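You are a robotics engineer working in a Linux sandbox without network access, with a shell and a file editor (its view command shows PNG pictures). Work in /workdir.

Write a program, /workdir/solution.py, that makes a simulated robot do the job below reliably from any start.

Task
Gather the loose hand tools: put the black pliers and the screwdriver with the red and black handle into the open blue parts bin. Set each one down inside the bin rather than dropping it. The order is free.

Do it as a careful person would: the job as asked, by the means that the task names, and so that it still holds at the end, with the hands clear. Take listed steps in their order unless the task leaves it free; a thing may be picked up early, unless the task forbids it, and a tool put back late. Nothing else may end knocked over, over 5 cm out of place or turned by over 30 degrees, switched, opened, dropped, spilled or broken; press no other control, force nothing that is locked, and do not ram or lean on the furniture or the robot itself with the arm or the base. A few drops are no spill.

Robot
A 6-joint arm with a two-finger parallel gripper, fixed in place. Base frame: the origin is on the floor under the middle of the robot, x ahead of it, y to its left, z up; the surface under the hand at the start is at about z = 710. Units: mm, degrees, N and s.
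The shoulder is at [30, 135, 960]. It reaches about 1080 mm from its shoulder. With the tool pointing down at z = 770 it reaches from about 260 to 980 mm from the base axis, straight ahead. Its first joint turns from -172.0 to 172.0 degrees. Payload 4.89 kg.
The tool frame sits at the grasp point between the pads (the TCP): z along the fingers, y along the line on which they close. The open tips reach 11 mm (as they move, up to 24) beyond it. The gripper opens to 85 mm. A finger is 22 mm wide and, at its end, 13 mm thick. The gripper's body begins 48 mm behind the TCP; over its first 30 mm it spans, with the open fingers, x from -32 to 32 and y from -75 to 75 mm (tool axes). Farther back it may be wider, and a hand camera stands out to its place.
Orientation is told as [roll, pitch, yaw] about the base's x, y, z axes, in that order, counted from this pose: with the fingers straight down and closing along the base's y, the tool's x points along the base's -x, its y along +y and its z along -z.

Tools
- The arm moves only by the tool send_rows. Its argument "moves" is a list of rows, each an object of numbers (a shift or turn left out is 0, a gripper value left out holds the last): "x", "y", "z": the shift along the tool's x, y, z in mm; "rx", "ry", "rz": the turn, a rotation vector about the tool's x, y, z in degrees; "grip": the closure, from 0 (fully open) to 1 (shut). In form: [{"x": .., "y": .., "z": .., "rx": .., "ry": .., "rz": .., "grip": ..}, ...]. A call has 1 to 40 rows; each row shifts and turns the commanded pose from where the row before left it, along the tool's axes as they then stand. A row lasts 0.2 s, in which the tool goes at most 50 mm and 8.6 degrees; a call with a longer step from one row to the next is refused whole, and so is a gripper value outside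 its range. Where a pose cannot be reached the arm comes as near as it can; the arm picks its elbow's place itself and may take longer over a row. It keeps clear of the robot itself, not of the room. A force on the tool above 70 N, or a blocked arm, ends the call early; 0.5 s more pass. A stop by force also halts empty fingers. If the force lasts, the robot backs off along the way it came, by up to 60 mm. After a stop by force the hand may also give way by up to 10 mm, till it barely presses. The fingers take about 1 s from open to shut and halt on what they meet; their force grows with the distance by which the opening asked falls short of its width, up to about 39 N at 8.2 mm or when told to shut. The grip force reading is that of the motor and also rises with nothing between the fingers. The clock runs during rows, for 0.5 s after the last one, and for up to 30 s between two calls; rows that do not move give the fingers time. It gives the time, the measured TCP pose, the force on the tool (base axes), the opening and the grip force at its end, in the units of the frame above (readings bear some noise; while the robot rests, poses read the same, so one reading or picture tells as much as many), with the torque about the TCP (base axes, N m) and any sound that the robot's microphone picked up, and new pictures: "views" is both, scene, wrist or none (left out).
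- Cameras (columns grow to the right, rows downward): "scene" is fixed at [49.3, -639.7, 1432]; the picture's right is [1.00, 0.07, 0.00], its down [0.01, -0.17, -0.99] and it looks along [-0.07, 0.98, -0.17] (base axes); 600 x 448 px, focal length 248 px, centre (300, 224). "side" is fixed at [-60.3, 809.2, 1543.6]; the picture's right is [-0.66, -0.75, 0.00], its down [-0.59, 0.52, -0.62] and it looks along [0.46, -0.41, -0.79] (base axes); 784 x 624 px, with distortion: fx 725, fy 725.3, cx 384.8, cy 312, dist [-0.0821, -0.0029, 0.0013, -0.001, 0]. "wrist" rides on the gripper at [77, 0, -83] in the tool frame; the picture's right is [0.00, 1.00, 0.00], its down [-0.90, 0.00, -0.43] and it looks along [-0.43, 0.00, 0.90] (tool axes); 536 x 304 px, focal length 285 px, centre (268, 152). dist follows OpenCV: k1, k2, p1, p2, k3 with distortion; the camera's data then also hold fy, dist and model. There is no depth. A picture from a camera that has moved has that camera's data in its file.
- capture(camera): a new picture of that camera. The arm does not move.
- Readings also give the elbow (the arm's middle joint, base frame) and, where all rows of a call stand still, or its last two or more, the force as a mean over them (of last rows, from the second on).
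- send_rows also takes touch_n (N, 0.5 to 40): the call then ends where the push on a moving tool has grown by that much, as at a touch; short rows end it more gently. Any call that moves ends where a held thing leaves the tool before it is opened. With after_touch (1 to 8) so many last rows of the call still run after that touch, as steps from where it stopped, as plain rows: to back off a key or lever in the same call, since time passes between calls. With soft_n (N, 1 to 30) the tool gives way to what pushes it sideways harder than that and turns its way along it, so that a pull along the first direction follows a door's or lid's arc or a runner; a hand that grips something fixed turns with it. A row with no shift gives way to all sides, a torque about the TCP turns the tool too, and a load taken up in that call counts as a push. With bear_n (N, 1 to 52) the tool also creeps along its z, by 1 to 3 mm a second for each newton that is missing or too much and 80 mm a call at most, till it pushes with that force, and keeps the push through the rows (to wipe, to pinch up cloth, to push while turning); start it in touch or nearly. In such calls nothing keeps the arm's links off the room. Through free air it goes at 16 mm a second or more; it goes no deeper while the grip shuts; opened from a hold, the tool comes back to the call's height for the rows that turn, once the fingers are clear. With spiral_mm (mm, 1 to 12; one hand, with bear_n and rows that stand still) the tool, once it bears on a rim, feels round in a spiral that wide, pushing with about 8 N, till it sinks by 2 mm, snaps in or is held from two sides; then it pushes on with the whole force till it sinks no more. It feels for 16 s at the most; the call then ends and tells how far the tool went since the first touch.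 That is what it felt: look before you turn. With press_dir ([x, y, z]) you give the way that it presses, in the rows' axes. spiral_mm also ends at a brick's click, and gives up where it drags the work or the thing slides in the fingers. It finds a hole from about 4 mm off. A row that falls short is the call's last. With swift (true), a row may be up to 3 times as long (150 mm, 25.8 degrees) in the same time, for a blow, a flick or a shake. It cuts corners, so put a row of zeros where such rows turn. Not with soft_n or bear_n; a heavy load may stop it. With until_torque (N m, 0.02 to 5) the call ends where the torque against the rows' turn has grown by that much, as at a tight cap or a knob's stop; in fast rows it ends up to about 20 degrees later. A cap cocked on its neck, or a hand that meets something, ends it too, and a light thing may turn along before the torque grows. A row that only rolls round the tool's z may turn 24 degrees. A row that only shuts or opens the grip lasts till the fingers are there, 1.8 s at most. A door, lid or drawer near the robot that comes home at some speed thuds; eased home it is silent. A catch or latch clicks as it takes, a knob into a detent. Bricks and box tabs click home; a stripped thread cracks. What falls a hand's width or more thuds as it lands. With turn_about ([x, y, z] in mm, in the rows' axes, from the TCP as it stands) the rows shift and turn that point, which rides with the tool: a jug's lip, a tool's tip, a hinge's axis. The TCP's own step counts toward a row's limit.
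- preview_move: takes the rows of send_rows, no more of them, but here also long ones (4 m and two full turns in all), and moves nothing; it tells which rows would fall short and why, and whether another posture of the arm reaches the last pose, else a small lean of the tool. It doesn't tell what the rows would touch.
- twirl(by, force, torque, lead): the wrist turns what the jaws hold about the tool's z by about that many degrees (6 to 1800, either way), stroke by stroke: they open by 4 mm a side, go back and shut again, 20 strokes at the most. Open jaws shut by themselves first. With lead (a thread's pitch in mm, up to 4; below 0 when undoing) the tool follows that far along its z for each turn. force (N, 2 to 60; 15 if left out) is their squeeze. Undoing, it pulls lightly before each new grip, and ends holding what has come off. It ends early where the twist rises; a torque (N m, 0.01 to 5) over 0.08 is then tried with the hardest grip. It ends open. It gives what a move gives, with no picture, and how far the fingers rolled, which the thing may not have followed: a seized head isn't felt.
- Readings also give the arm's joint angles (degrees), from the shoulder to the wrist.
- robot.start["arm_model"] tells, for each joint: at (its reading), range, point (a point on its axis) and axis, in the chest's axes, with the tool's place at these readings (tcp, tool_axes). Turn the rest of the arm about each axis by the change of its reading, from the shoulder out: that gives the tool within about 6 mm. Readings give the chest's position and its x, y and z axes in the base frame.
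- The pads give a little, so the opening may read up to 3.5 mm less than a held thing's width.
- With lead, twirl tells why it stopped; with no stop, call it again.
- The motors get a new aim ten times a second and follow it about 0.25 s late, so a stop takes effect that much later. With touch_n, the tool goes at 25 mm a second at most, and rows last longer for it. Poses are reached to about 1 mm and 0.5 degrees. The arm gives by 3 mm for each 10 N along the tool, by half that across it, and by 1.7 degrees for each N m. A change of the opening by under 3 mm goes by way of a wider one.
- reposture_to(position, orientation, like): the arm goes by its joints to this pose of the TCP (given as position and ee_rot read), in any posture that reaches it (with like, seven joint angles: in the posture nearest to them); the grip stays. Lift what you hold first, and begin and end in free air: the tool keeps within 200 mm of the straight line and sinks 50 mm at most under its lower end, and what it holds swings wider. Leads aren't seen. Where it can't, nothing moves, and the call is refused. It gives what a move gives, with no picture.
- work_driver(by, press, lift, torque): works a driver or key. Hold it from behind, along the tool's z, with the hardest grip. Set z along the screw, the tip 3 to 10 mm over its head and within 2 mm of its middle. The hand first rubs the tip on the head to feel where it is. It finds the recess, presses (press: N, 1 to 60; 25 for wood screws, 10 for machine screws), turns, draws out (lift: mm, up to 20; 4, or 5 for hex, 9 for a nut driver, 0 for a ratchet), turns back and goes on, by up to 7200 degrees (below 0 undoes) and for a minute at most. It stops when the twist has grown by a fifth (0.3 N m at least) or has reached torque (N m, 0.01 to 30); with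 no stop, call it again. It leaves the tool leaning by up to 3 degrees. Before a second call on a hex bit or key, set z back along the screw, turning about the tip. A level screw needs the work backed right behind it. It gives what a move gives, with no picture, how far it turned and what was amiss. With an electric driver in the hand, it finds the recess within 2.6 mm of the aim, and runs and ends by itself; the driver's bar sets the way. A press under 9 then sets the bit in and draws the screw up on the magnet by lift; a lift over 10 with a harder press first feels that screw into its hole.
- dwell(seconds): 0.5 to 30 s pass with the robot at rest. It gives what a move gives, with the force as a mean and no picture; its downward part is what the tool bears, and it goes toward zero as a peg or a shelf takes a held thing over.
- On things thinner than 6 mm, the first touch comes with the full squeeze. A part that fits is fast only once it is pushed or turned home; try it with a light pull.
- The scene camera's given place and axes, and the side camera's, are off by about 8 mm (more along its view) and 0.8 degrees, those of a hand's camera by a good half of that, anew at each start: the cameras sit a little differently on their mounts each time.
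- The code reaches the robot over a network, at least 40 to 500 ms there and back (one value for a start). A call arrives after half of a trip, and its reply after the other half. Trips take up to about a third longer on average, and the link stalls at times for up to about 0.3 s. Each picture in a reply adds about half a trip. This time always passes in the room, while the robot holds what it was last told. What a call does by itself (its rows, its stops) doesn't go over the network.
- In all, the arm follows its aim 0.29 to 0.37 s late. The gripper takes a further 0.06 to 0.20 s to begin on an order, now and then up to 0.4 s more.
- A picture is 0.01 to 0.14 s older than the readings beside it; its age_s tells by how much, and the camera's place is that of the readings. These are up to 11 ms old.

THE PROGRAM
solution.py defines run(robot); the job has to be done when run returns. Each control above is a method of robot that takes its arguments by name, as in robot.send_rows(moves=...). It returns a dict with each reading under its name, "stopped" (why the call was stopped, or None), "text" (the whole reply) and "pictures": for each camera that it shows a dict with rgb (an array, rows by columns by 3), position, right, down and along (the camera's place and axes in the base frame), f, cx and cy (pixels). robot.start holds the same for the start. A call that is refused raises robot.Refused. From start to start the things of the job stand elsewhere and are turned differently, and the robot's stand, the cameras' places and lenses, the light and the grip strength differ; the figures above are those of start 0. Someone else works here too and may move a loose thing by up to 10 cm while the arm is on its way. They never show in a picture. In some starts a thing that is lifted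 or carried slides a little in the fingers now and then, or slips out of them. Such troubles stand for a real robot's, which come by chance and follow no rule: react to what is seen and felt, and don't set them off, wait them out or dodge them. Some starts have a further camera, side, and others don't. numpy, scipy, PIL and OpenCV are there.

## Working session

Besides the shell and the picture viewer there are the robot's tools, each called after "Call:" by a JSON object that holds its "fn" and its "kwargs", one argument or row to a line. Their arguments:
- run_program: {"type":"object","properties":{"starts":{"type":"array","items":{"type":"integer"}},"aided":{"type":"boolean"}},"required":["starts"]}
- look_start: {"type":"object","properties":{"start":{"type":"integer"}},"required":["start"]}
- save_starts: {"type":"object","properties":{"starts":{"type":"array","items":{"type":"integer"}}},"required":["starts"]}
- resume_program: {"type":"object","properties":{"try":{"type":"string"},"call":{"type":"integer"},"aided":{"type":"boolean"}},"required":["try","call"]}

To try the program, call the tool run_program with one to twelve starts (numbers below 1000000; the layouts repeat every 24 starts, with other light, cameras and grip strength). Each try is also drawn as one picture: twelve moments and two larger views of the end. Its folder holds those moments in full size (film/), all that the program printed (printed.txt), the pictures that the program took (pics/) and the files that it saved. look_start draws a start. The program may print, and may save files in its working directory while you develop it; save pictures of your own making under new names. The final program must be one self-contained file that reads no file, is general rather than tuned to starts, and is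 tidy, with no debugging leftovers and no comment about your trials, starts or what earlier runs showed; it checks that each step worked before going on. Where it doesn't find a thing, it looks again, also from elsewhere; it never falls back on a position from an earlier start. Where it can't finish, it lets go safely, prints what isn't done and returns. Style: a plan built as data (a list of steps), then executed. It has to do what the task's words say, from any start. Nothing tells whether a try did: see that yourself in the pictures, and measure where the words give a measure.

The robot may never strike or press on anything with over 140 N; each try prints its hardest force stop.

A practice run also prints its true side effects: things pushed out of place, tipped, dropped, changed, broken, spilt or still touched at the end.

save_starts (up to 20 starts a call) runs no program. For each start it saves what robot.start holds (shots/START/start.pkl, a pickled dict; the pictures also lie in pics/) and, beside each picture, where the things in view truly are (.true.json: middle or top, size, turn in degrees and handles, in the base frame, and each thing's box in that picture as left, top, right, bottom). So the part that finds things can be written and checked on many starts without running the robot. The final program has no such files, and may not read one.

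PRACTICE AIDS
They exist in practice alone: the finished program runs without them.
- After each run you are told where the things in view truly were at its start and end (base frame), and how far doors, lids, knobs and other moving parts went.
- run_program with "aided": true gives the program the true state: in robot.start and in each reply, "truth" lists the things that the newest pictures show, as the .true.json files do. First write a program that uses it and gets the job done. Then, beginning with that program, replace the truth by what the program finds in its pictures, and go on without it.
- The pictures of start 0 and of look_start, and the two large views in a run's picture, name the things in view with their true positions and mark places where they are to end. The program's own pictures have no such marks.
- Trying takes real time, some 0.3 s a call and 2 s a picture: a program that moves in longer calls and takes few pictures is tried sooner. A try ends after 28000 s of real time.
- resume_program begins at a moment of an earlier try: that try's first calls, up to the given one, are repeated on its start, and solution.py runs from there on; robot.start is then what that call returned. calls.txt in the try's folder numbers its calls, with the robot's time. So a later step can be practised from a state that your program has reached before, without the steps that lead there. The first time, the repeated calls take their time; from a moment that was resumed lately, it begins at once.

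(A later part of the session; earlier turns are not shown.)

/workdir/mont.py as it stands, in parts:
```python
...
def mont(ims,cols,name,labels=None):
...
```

Call:
{"fn": "run_program", "kwargs": {
  "starts": [200,201,202,203,204,205,206,207,208,209,210,211]
}}

```text
start 200: the program ran to its end; ended at 245 s after 58 calls; force stops 0; side effects: none; picture: runs/033_start200/film.png
truly, at the start (base frame, mm): black pliers middle [677.0, 676.0, 717.0], turned -120.0 degrees; parts bin top [259.0, 784.0, 714.0], turned -10.0 degrees; cross screwdriver middle [334.0, 412.0, 725.0], turned 170.0 degrees; black wire middle [860.0, -49.0, 712.0]; space bar middle [749.0, 447.0, 731.0], slid to -0.0 (shut 0.0, open 2.0); black laptop middle [788.0, 431.0, 720.0], turned -60.0 degrees
truly, at the end (base frame, mm): black pliers middle [268.0, 802.0, 721.0], turned -79.0 degrees; parts bin top [259.0, 784.0, 714.0], turned -10.0 degrees; cross screwdriver middle [232.0, 782.0, 729.0], turned 93.0 degrees; parts bin middle [259.0, 784.0, 772.0], turned -10.0 degrees; pliers handle middle [287.0, 798.0, 721.0], turned to 0.0 degrees (shut 0.0, open 30.0); marker pen middle [198.0, 552.0, 719.0], turned -45.0 degrees
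truly, parts that move: space bar slides from 0 (shut) to 2 (open) mm: -0 at the start, -0 to -0 on the way, -0 at the end; pliers handle turns from 0 (shut) to 30 (open) degrees: -0 at the start, -0 to 0.8 on the way, 0 at the end; black laptop lid turns from 0 (shut) to 105 (open) degrees: 107 at the start, 107 to 107 on the way, 107 at the end; orange box lid turns from 0 (shut) to 120 (open) degrees: 2 at the start, 2 to 2 on the way, 2 at the end
Trying to put the screwdriver into the bin: it is no longer where it was seen.
Done: pliers set down in the bin.
Done: screwdriver set down in the bin.

start 201: the program ran to its end; ended at 227 s after 51 calls; force stops 0; side effects: none; picture: runs/033_start201/film.png
truly, at the start (base frame, mm): black pliers middle [712.0, 641.0, 717.0], turned -120.0 degrees; parts bin top [397.0, 716.0, 714.0], turned -45.0 degrees; cross screwdriver middle [500.0, 512.0, 725.0], turned -176.0 degrees; space bar middle [784.0, 412.0, 731.0], slid to -0.0 (shut 0.0, open 2.0); black wire middle [895.0, -84.0, 712.0]; black laptop middle [824.0, 396.0, 720.0], turned -60.0 degrees
truly, at the end (base frame, mm): black pliers middle [373.0, 721.0, 721.0], turned 26.0 degrees; parts bin top [397.0, 716.0, 714.0], turned -45.0 degrees; cross screwdriver middle [408.0, 694.0, 729.0], turned 31.0 degrees; parts bin middle [397.0, 716.0, 772.0], turned -45.0 degrees; pliers handle middle [371.0, 740.0, 721.0], turned to 0.0 degrees (shut 0.0, open 30.0); marker pen middle [233.0, 516.0, 719.0], turned -45.0 degrees
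truly, parts that move: space bar slides from 0 (shut) to 2 (open) mm: -0 at the start, -0 to -0 on the way, -0 at the end; pliers handle turns from 0 (shut) to 30 (open) degrees: -0 at the start, -0 to 0.1 on the way, 0 at the end; orange box lid turns from 0 (shut) to 120 (open) degrees: 2 at the start, 2 to 2 on the way, 2 at the end; black laptop lid turns from 0 (shut) to 105 (open) degrees: 107 at the start, 107 to 107 on the way, 107 at the end
Done: pliers set down in the bin.
Done: screwdriver set down in the bin.

start 202: the program ran to its end; ended at 265 s after 59 calls; force stops 0; side effects: none; picture: runs/033_start202/film.png
truly, at the start (base frame, mm): black pliers middle [606.0, 676.0, 717.0], turned -120.0 degrees; parts bin top [251.0, 814.0, 714.0], turned -141.0 degrees; cross screwdriver middle [450.0, 715.0, 725.0], turned -123.0 degrees; space bar middle [678.0, 447.0, 731.0], slid to -0.0 (shut 0.0, open 2.0); black laptop middle [718.0, 431.0, 720.0], turned -60.0 degrees; black wire middle [789.0, -49.0, 712.0]; laptop power button middle [864.0, 353.0, 731.0], slid to -0.0 (shut 0.0, open 2.0); black laptop lid middle [854.0, 509.0, 858.0], turned to 107.0 degrees (shut 0.0, open 105.0)
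truly, at the end (base frame, mm): black pliers middle [258.0, 838.0, 721.0], turned -71.0 degrees; parts bin top [251.0, 814.0, 714.0], turned -141.0 degrees; cross screwdriver middle [230.0, 810.0, 729.0], turned -66.0 degrees; parts bin middle [251.0, 814.0, 772.0], turned -141.0 degrees; pliers handle middle [279.0, 838.0, 721.0], turned to 0.6 degrees (shut 0.0, open 30.0); marker pen middle [127.0, 552.0, 719.0], turned -45.0 degrees
truly, parts that move: space bar slides from 0 (shut) to 2 (open) mm: -0 at the start, -0 to -0 on the way, -0 at the end; laptop power button slides from 0 (shut) to 2 (open) mm: -0 at the start, -0 to -0 on the way, -0 at the end; black laptop lid turns from 0 (shut) to 105 (open) degrees: 107 at the start, 107 to 107 on the way, 107 at the end; pliers handle turns from 0 (shut) to 30 (open) degrees: -0 at the start, -0 to 0.8 on the way, 0.6 at the end; orange box lid turns from 0 (shut) to 120 (open) degrees: 2 at the start, 2 to 2 on the way, 2 at the end
Trying to put the screwdriver into the bin: it is no longer where it was seen.
Done: pliers set down in the bin.
Done: screwdriver set down in the bin.

start 203: the program ran to its end; ended at 252 s after 58 calls; force stops 0; side effects: none; picture: runs/033_start203/film.png
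truly, at the start (base frame, mm): black pliers middle [606.0, 605.0, 717.0], turned -120.0 degrees; parts bin top [185.0, 725.0, 714.0], turned 75.0 degrees; cross screwdriver middle [280.0, 403.0, 725.0], turned -165.0 degrees; space bar middle [678.0, 376.0, 731.0], slid to -0.0 (shut 0.0, open 2.0); black laptop middle [718.0, 360.0, 720.0], turned -60.0 degrees; marker pen middle [127.0, 481.0, 719.0], turned -45.0 degrees
truly, at the end (base frame, mm): black pliers middle [190.0, 703.0, 721.0], turned 143.0 degrees; parts bin top [185.0, 725.0, 714.0], turned 75.0 degrees; cross screwdriver middle [201.0, 747.0, 729.0], turned 144.0 degrees; parts bin middle [185.0, 725.0, 772.0], turned 75.0 degrees; pliers handle middle [173.0, 693.0, 721.0], turned to 0.2 degrees (shut 0.0, open 30.0); marker pen middle [127.0, 481.0, 719.0], turned -45.0 degrees
truly, parts that move: space bar slides from 0 (shut) to 2 (open) mm: -0 at the start, -0 to -0 on the way, -0 at the end; black laptop lid turns from 0 (shut) to 105 (open) degrees: 107 at the start, 107 to 107 on the way, 107 at the end; pliers handle turns from 0 (shut) to 30 (open) degrees: -0 at the start, -0 to 0.8 on the way, 0.2 at the end; orange box lid turns from 0 (shut) to 120 (open) degrees: 2 at the start, 2 to 2 on the way, 2 at the end
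Trying to put the screwdriver into the bin: it is no longer where it was seen.
Done: pliers set down in the bin.
Done: screwdriver set down in the bin.

start 204: the program ran to its end; ended at 209 s after 46 calls; force stops 0; side effects: none; picture: runs/033_start204/film.png
truly, at the start (base frame, mm): black pliers middle [677.0, 676.0, 717.0], turned -120.0 degrees; parts bin top [434.0, 724.0, 714.0], turned -121.0 degrees; cross screwdriver middle [468.0, 345.0, 725.0], turned 74.0 degrees; space bar middle [749.0, 447.0, 731.0], slid to -0.0 (shut 0.0, open 2.0); black laptop middle [789.0, 431.0, 720.0], turned -60.0 degrees; parts bin middle [434.0, 724.0, 772.0], turned -121.0 degrees; marker pen middle [198.0, 552.0, 719.0], turned -45.0 degrees; laptop charging plug middle [734.0, 616.0, 722.0], turned 117.0 degrees; pliers handle middle [689.0, 660.0, 717.0], turned to -0.0 degrees (shut 0.0, open 30.0); blue circuit board middle [721.0, 634.0, 714.0], turned 31.0 degrees
truly, at the end (base frame, mm): black pliers middle [447.0, 711.0, 721.0], turned 170.0 degrees; parts bin top [434.0, 724.0, 714.0], turned -121.0 degrees; cross screwdriver middle [442.0, 754.0, 729.0], turned -19.0 degrees; parts bin middle [434.0, 724.0, 772.0], turned -121.0 degrees; pliers handle middle [436.0, 694.0, 721.0], turned to -0.0 degrees (shut 0.0, open 30.0); marker pen middle [198.0, 552.0, 719.0], turned -45.0 degrees
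truly, parts that move: space bar slides from 0 (shut) to 2 (open) mm: -0 at the start, -0 to -0 on the way, -0 at the end; pliers handle turns from 0 (shut) to 30 (open) degrees: -0 at the start, -0 to 0.5 on the way, -0 at the end; orange box lid turns from 0 (shut) to 120 (open) degrees: 2 at the start, 2 to 2 on the way, 2 at the end; black laptop lid turns from 0 (shut) to 105 (open) degrees: 107 at the start, 107 to 107 on the way, 107 at the end
Done: pliers set down in the bin.
Done: screwdriver set down in the bin.

start 205: the program ran to its end; ended at 261 s after 60 calls; force stops 0; side effects: none; picture: runs/033_start205/film.png
truly, at the start (base frame, mm): black pliers middle [606.0, 676.0, 717.0], turned -120.0 degrees; parts bin top [275.0, 862.0, 714.0], turned -174.0 degrees; cross screwdriver middle [318.0, 420.0, 725.0], turned -3.0 degrees; marker pen middle [127.0, 552.0, 719.0], turned -45.0 degrees; space bar middle [678.0, 447.0, 731.0], slid to -0.0 (shut 0.0, open 2.0); pliers handle middle [618.0, 661.0, 717.0], turned to -0.0 degrees (shut 0.0, open 30.0); laptop charging plug middle [663.0, 616.0, 722.0], turned 117.0 degrees; black laptop middle [718.0, 431.0, 720.0], turned -60.0 degrees; blue circuit board middle [650.0, 634.0, 714.0], turned 31.0 degrees
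truly, at the end (base frame, mm): black pliers middle [269.0, 847.0, 721.0], turned 120.0 degrees; parts bin top [275.0, 862.0, 714.0], turned -174.0 degrees; cross screwdriver middle [302.0, 871.0, 729.0], turned -78.0 degrees; parts bin middle [275.0, 862.0, 772.0], turned -174.0 degrees; pliers handle middle [250.0, 844.0, 721.0], turned to -0.0 degrees (shut 0.0, open 30.0); marker pen middle [127.0, 552.0, 719.0], turned -45.0 degrees
truly, parts that move: space bar slides from 0 (shut) to 2 (open) mm: -0 at the start, -0 to -0 on the way, -0 at the end; pliers handle turns from 0 (shut) to 30 (open) degrees: -0 at the start, -0 to 0.2 on the way, -0 at the end; black laptop lid turns from 0 (shut) to 105 (open) degrees: 107 at the start, 107 to 107 on the way, 107 at the end; orange box lid turns from 0 (shut) to 120 (open) degrees: 2 at the start, 2 to 2 on the way, 2 at the end
Trying to put the screwdriver into the bin: it is no longer where it was seen.
Done: pliers set down in the bin.
Done: screwdriver set down in the bin.

start 206: the program ran to its end; ended at 262 s after 56 calls; force stops 0; side effects: none; picture: runs/033_start206/film.png
truly, at the start (base frame, mm): black pliers middle [642.0, 641.0, 717.0], turned -120.0 degrees; cross screwdriver middle [408.0, 474.0, 725.0], turned 6.0 degrees; marker pen middle [163.0, 516.0, 719.0], turned -45.0 degrees; parts bin middle [303.0, 732.0, 772.0], turned -16.0 degrees
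truly, at the end (base frame, mm): black pliers middle [278.0, 723.0, 721.0], turned 74.0 degrees; parts bin top [303.0, 732.0, 714.0], turned -16.0 degrees; cross screwdriver middle [316.0, 720.0, 722.0], turned 73.0 degrees; parts bin middle [303.0, 732.0, 772.0], turned -16.0 degrees; pliers handle middle [260.0, 735.0, 721.0], turned to 1.7 degrees (shut 0.0, open 30.0); marker pen middle [163.0, 516.0, 719.0], turned -45.0 degrees
truly, parts that move: pliers handle turns from 0 (shut) to 30 (open) degrees: -0 at the start, -0 to 1.9 on the way, 1.7 at the end; orange box lid turns from 0 (shut) to 120 (open) degrees: 2 at the start, 2 to 2 on the way, 2 at the end; black laptop lid turns from 0 (shut) to 105 (open) degrees: 107 at the start, 107 to 107 on the way, 107 at the end; space bar slides from 0 (shut) to 2 (open) mm: -0 at the start, -0 to -0 on the way, -0 at the end
Trying to put the screwdriver into the bin: it is no longer where it was seen.
Done: pliers set down in the bin.
Done: screwdriver set down in the bin.

start 207: the program ran to its end; ended at 238 s after 53 calls; force stops 0; side effects: none; picture: runs/033_start207/film.png
truly, at the start (base frame, mm): black pliers middle [642.0, 641.0, 717.0], turned -120.0 degrees; parts bin top [240.0, 776.0, 714.0], turned -73.0 degrees; cross screwdriver middle [314.0, 433.0, 725.0], turned 79.0 degrees; space bar middle [714.0, 411.0, 731.0], slid to -0.0 (shut 0.0, open 2.0); black laptop middle [753.0, 396.0, 720.0], turned -60.0 degrees; laptop power button middle [899.0, 318.0, 731.0], slid to -0.0 (shut 0.0, open 2.0)
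truly, at the end (base frame, mm): black pliers middle [222.0, 792.0, 721.0], turned -6.0 degrees; parts bin top [240.0, 776.0, 714.0], turned -73.0 degrees; cross screwdriver middle [238.0, 753.0, 729.0], turned 2.0 degrees; parts bin middle [240.0, 776.0, 772.0], turned -73.0 degrees; pliers handle middle [231.0, 810.0, 721.0], turned to 0.5 degrees (shut 0.0, open 30.0); marker pen middle [163.0, 516.0, 719.0], turned -45.0 degrees
truly, parts that move: space bar slides from 0 (shut) to 2 (open) mm: -0 at the start, -0 to -0 on the way, -0 at the end; laptop power button slides from 0 (shut) to 2 (open) mm: -0 at the start, -0 to -0 on the way, -0 at the end; pliers handle turns from 0 (shut) to 30 (open) degrees: -0 at the start, -0 to 0.8 on the way, 0.5 at the end; black laptop lid turns from 0 (shut) to 105 (open) degrees: 107 at the start, 107 to 107 on the way, 107 at the end; orange box lid turns from 0 (shut) to 120 (open) degrees: 2 at the start, 2 to 2 on the way, 2 at the end
Done: pliers set down in the bin.
Done: screwdriver set down in the bin.

start 208: the program ran to its end; ended at 259 s after 58 calls; force stops 0; side effects: none; picture: runs/033_start208/film.png
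truly, at the start (base frame, mm): black pliers middle [606.0, 605.0, 717.0], turned -120.0 degrees; parts bin top [264.0, 758.0, 714.0], turned 159.0 degrees; cross screwdriver middle [328.0, 513.0, 725.0], turned 49.0 degrees; marker pen middle [127.0, 481.0, 719.0], turned -45.0 degrees
truly, at the end (base frame, mm): black pliers middle [292.0, 762.0, 721.0], turned -135.0 degrees; parts bin top [264.0, 758.0, 714.0], turned 159.0 degrees; cross screwdriver middle [244.0, 774.0, 729.0], turned -131.0 degrees; parts bin middle [264.0, 758.0, 772.0], turned 159.0 degrees; pliers handle middle [300.0, 744.0, 721.0], turned to 0.3 degrees (shut 0.0, open 30.0); marker pen middle [127.0, 481.0, 719.0], turned -45.0 degrees
truly, parts that move: pliers handle turns from 0 (shut) to 30 (open) degrees: -0 at the start, -0 to 0.8 on the way, 0.3 at the end; black laptop lid turns from 0 (shut) to 105 (open) degrees: 107 at the start, 107 to 107 on the way, 107 at the end; space bar slides from 0 (shut) to 2 (open) mm: -0 at the start, -0 to -0 on the way, -0 at the end; orange box lid turns from 0 (shut) to 120 (open) degrees: 2 at the start, 2 to 2 on the way, 2 at the end
Trying to put the screwdriver into the bin: it is no longer where it was seen.
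Done: pliers set down in the bin.
Done: screwdriver set down in the bin.

start 209: the program ran to its end; ended at 248 s after 58 calls; force stops 0; side effects: none; picture: runs/033_start209/film.png
truly, at the start (base frame, mm): black pliers middle [571.0, 641.0, 717.0], turned -120.0 degrees; parts bin top [294.0, 819.0, 714.0], turned -180.0 degrees; cross screwdriver middle [300.0, 324.0, 725.0], turned -64.0 degrees; space bar middle [643.0, 412.0, 731.0], slid to -0.0 (shut 0.0, open 2.0); black laptop middle [682.0, 396.0, 720.0], turned -60.0 degrees; laptop charging plug middle [627.0, 581.0, 722.0], turned 117.0 degrees; blue circuit board middle [615.0, 599.0, 714.0], turned 31.0 degrees; black laptop lid middle [818.0, 474.0, 858.0], turned to 107.0 degrees (shut 0.0, open 105.0); pliers handle middle [583.0, 625.0, 717.0], turned to -0.0 degrees (shut 0.0, open 30.0); laptop power button middle [828.0, 318.0, 731.0], slid to -0.0 (shut 0.0, open 2.0)
truly, at the end (base frame, mm): black pliers middle [314.0, 834.0, 721.0], turned -112.0 degrees; parts bin top [294.0, 819.0, 714.0], turned -180.0 degrees; cross screwdriver middle [270.0, 823.0, 729.0], turned -102.0 degrees; parts bin middle [294.0, 819.0, 772.0], turned -180.0 degrees; pliers handle middle [329.0, 820.0, 721.0], turned to 0.7 degrees (shut 0.0, open 30.0); marker pen middle [92.0, 516.0, 719.0], turned -45.0 degrees
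truly, parts that move: space bar slides from 0 (shut) to 2 (open) mm: -0 at the start, -0 to -0 on the way, -0 at the end; black laptop lid turns from 0 (shut) to 105 (open) degrees: 107 at the start, 107 to 107 on the way, 107 at the end; pliers handle turns from 0 (shut) to 30 (open) degrees: -0 at the start, -0 to 1 on the way, 0.7 at the end; laptop power button slides from 0 (shut) to 2 (open) mm: -0 at the start, -0 to -0 on the way, -0 at the end; orange box lid turns from 0 (shut) to 120 (open) degrees: 2 at the start, 2 to 2 on the way, 2 at the end
Trying to put the screwdriver into the bin: it is no longer where it was seen.
Done: pliers set down in the bin.
Done: screwdriver set down in the bin.

start 210: the program ran to its end; ended at 242 s after 61 calls; force stops 0; side effects: none; picture: runs/033_start210/film.png
truly, at the start (base frame, mm): black pliers middle [642.0, 641.0, 717.0], turned -120.0 degrees; parts bin top [332.0, 891.0, 714.0], turned 147.0 degrees; cross screwdriver middle [389.0, 283.0, 725.0], turned 71.0 degrees; marker pen middle [163.0, 516.0, 719.0], turned -45.0 degrees
truly, at the end (base frame, mm): black pliers middle [300.0, 891.0, 721.0], turned 41.0 degrees; parts bin top [332.0, 891.0, 714.0], turned 147.0 degrees; cross screwdriver middle [344.0, 882.0, 729.0], turned 52.0 degrees; parts bin middle [332.0, 891.0, 772.0], turned 147.0 degrees; pliers handle middle [293.0, 910.0, 721.0], turned to 0.7 degrees (shut 0.0, open 30.0)
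truly, parts that move: orange box lid turns from 0 (shut) to 120 (open) degrees: 2 at the start, 2 to 2 on the way, 2 at the end; pliers handle turns from 0 (shut) to 30 (open) degrees: -0 at the start, -0 to 1 on the way, 0.7 at the end; black laptop lid turns from 0 (shut) to 105 (open) degrees: 107 at the start, 107 to 107 on the way, 107 at the end; space bar slides from 0 (shut) to 2 (open) mm: -0 at the start, -0 to -0 on the way, -0 at the end
Trying to put the screwdriver into the bin: it is no longer where it was seen.
Done: pliers set down in the bin.
Done: screwdriver set down in the bin.

start 211: the program ran to its end; ended at 242 s after 55 calls; force stops 0; side effects: none; picture: runs/033_start211/film.png
truly, at the start (base frame, mm): black pliers middle [606.0, 605.0, 717.0], turned -120.0 degrees; parts bin top [322.0, 582.0, 714.0], turned -13.0 degrees; cross screwdriver middle [443.0, 259.0, 725.0], turned 107.0 degrees; space bar middle [678.0, 376.0, 731.0], slid to -0.0 (shut 0.0, open 2.0); laptop charging plug middle [663.0, 545.0, 722.0], turned 117.0 degrees; parts bin middle [322.0, 582.0, 772.0], turned -13.0 degrees; pliers handle middle [619.0, 590.0, 717.0], turned to -0.0 degrees (shut 0.0, open 30.0); black laptop middle [718.0, 360.0, 720.0], turned -60.0 degrees; blue circuit board middle [650.0, 563.0, 714.0], turned 31.0 degrees; black laptop lid middle [854.0, 439.0, 858.0], turned to 107.0 degrees (shut 0.0, open 105.0); laptop charging cord middle [694.0, 636.0, 716.0]
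truly, at the end (base frame, mm): black pliers middle [296.0, 572.0, 721.0], turned 75.0 degrees; parts bin top [322.0, 582.0, 714.0], turned -13.0 degrees; cross screwdriver middle [338.0, 573.0, 729.0], turned 76.0 degrees; parts bin middle [322.0, 582.0, 772.0], turned -13.0 degrees; pliers handle middle [280.0, 584.0, 721.0], turned to 0.5 degrees (shut 0.0, open 30.0); marker pen middle [127.0, 481.0, 719.0], turned -45.0 degrees; blue circuit board middle [650.0, 563.0, 714.0], turned 31.0 degrees; laptop charging plug middle [663.0, 545.0, 722.0], turned 117.0 degrees; cut cable tie middle [648.0, 751.0, 711.0]
truly, parts that move: space bar slides from 0 (shut) to 2 (open) mm: -0 at the start, -0 to -0 on the way, -0 at the end; pliers handle turns from 0 (shut) to 30 (open) degrees: -0 at the start, -0 to 1.2 on the way, 0.5 at the end; black laptop lid turns from 0 (shut) to 105 (open) degrees: 107 at the start, 107 to 107 on the way, 107 at the end; orange box lid turns from 0 (shut) to 120 (open) degrees: 2 at the start, 2 to 2 on the way, 2 at the end; laptop power button slides from 0 (shut) to 2 (open) mm: -0 at the start, -0 to -0 on the way, -0 at the end
Trying to put the screwdriver into the bin: it is no longer where it was seen.
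Done: pliers set down in the bin.
Done: screwdriver set down in the bin.
```

View /workdir/runs/033_start206/film.png

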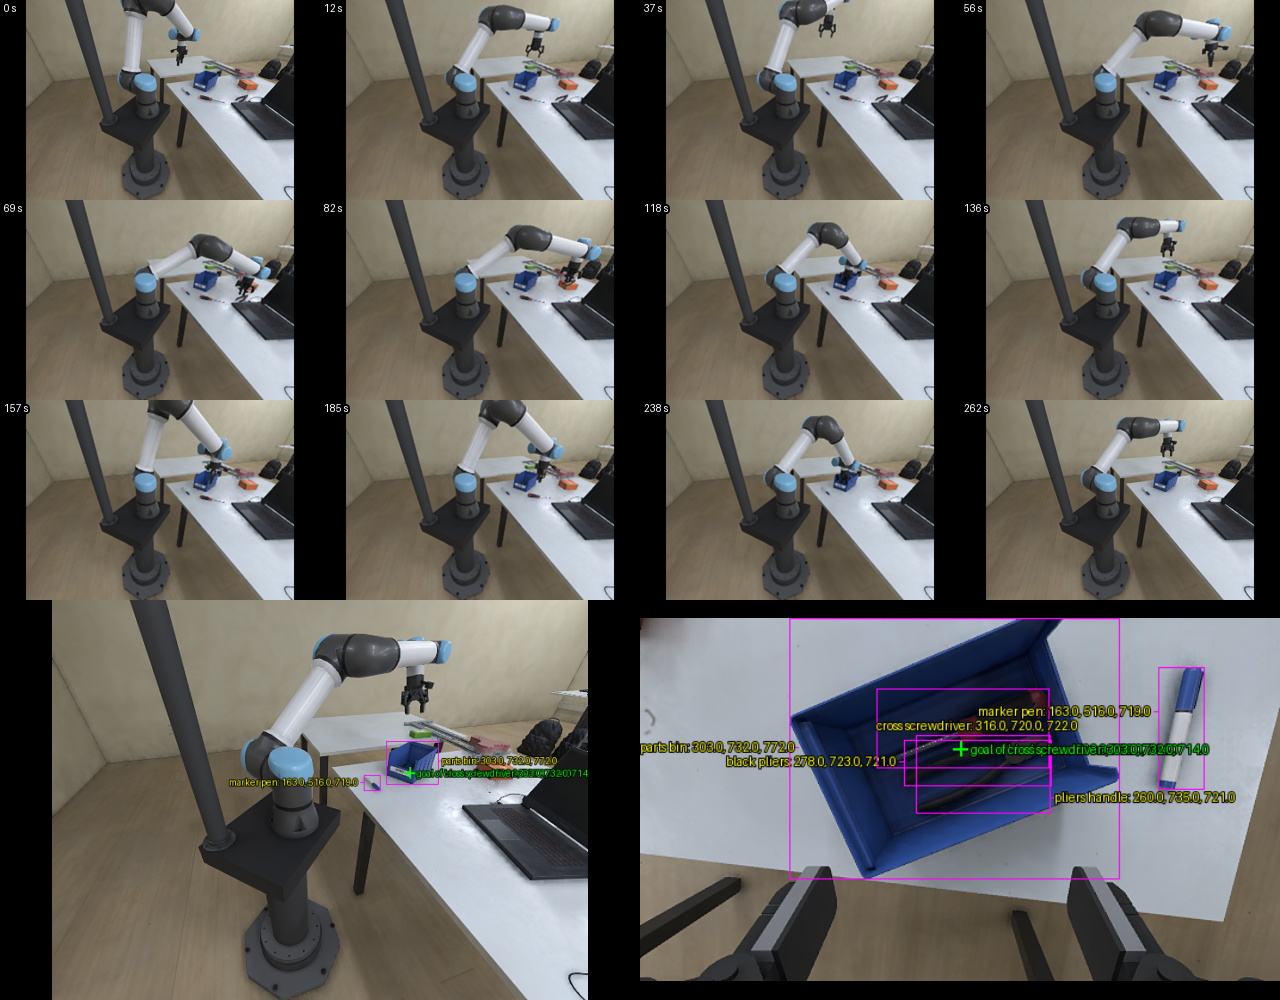

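```bash
cd /workdir; ls runs/033_start206 runs/033_start206/pics runs/033_start206/film; cat runs/033_start206/calls.txt | tail -25 | cut -c1-250; cat mont.py
```

```text
runs/033_start206:
calls.txt
film
film.png
pics
printed.txt
solution.py

runs/033_start206/film:
00_0s.png
01_12s.png
02_37s.png
03_56s.png
04_69s.png
05_82s.png
06_118s.png
07_136s.png
08_157s.png
09_185s.png
10_238s.png
11_262s.png

runs/033_start206/pics:
000_scene.json
000_scene.png
000_side.json
000_side.png
000_wrist.json
000_wrist.png
002_wrist.json
002_wrist.png
004_wrist.json
004_wrist.png
006_wrist.json
006_wrist.png
007_wrist.json
007_wrist.png
009_wrist.json
009_wrist.png
010_wrist.json
010_wrist.png
012_wrist.json
012_wrist.png
013_wrist.json
013_wrist.png
015_wrist.json
015_wrist.png
016_wrist.json
016_wrist.png
018_wrist.json
018_wrist.png
022_wrist.json
022_wrist.png
028_wrist.json
028_wrist.png
030_wrist.json
030_wrist.png
034_wrist.json
034_wrist.png
040_wrist.json
040_wrist.png
044_wrist.json
044_wrist.png
046_wrist.json
046_wrist.png
048_wrist.json
048_wrist.png
051_wrist.json
051_wrist.png
055_wrist.json
055_wrist.png
056_wrist.json
056_wrist.png
059_wrist.json
059_wrist.png
064_wrist.json
064_wrist.png
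066_wrist.json
066_wrist.png
070_wrist.json
070_wrist.png
075_wrist.json
075_wrist.png
078_wrist.json
078_wrist.png
080_wrist.json
080_wrist.png
32 157.2 s send_rows
33 162.9 s send_rows
34 165.3 s send_rows
35 167.6 s send_rows
36 172.9 s send_rows
37 176.3 s send_rows
38 184.7 s send_rows
39 190.3 s send_rows
40 192.2 s send_rows
41 195.3 s send_rows
42 197.8 s send_rows
43 199.5 s send_rows
44 201.6 s send_rows
45 205.0 s send_rows
46 220.7 s send_rows
47 222.4 s send_rows
48 224.7 s send_rows
49 231.4 s send_rows
50 238.3 s send_rows
51 240.9 s send_rows
52 242.2 s send_rows
53 244.5 s send_rows
54 247.9 s send_rows
55 255.8 s send_rows
56 261.4 s send_rows
import pickle,json,cv2,numpy as np,sys
def load(i): return pickle.load(open(f'shots/{i}/start.pkl','rb'))
def mont(ims,cols,name,labels=None):
    h=max(a.shape[0] for a in ims);w=max(a.shape[1] for a in ims)
    rows=(len(ims)+cols-1)//cols
    M=np.zeros((rows*h,cols*w,3),np.uint8)
    for k,a in enumerate(ims):
        a=np.ascontiguousarray(a).copy()
        if labels: cv2.putText(a,str(labels[k]),(4,18),0,0.6,(255,255,0),2)
        M[k//cols*h:k//cols*h+a.shape[0],k%cols*w:k%cols*w+a.shape[1]]=a
    cv2.imwrite(name,M[...,::-1])
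if __name__=='__main__':
    for b in range(4):
        ids=list(range(b*6,b*6+6))
        mont([load(i)['pictures']['side']['rgb'] for i in ids],3,f'v/side{b}.png',ids)
    ids=list(range(24))
    mont([load(i)['pictures']['wrist']['rgb'] for i in ids],4,f'v/wrist.png',ids)
    mont([load(i)['pictures']['scene']['rgb'] for i in ids[:12]],4,f'v/scene.png',ids)
    for i in range(40):
        T={}
        for c in ('scene','wrist','side'):
            for t in json.load(open(f'shots/{i}/pics/000_{c}.true.json'))['things']: T[t['name']]=t
        print(i,load(i)['position'],' | '.join(f"{n[:12]} {[int(v) for v in t.get('centre',t.get('top'))]} {[int(v) for v in t.get('size',[])]} {t.get('yaw')}" for n,t in sorted(T.items()) if n!='space bar'))
```

```bash
cd /workdir; cat > ends.py <<'E'
import sys,glob,cv2,numpy as np
from mont import mont
ds=sorted(glob.glob(f'runs/{sys.argv[1]}_start*'))
ims=[]
for d in ds:
    p=sorted(glob.glob(d+'/pics/*_wrist.png'))[-1]
    a=cv2.imread(p)[...,::-1]
    ims.append((255*(a/255.)**0.65).astype(np.uint8))
mont(ims,3,'v/ends.png',[d.split('start')[1] for d in ds])
E
python ends.py 033
```

```text
(no output)
```

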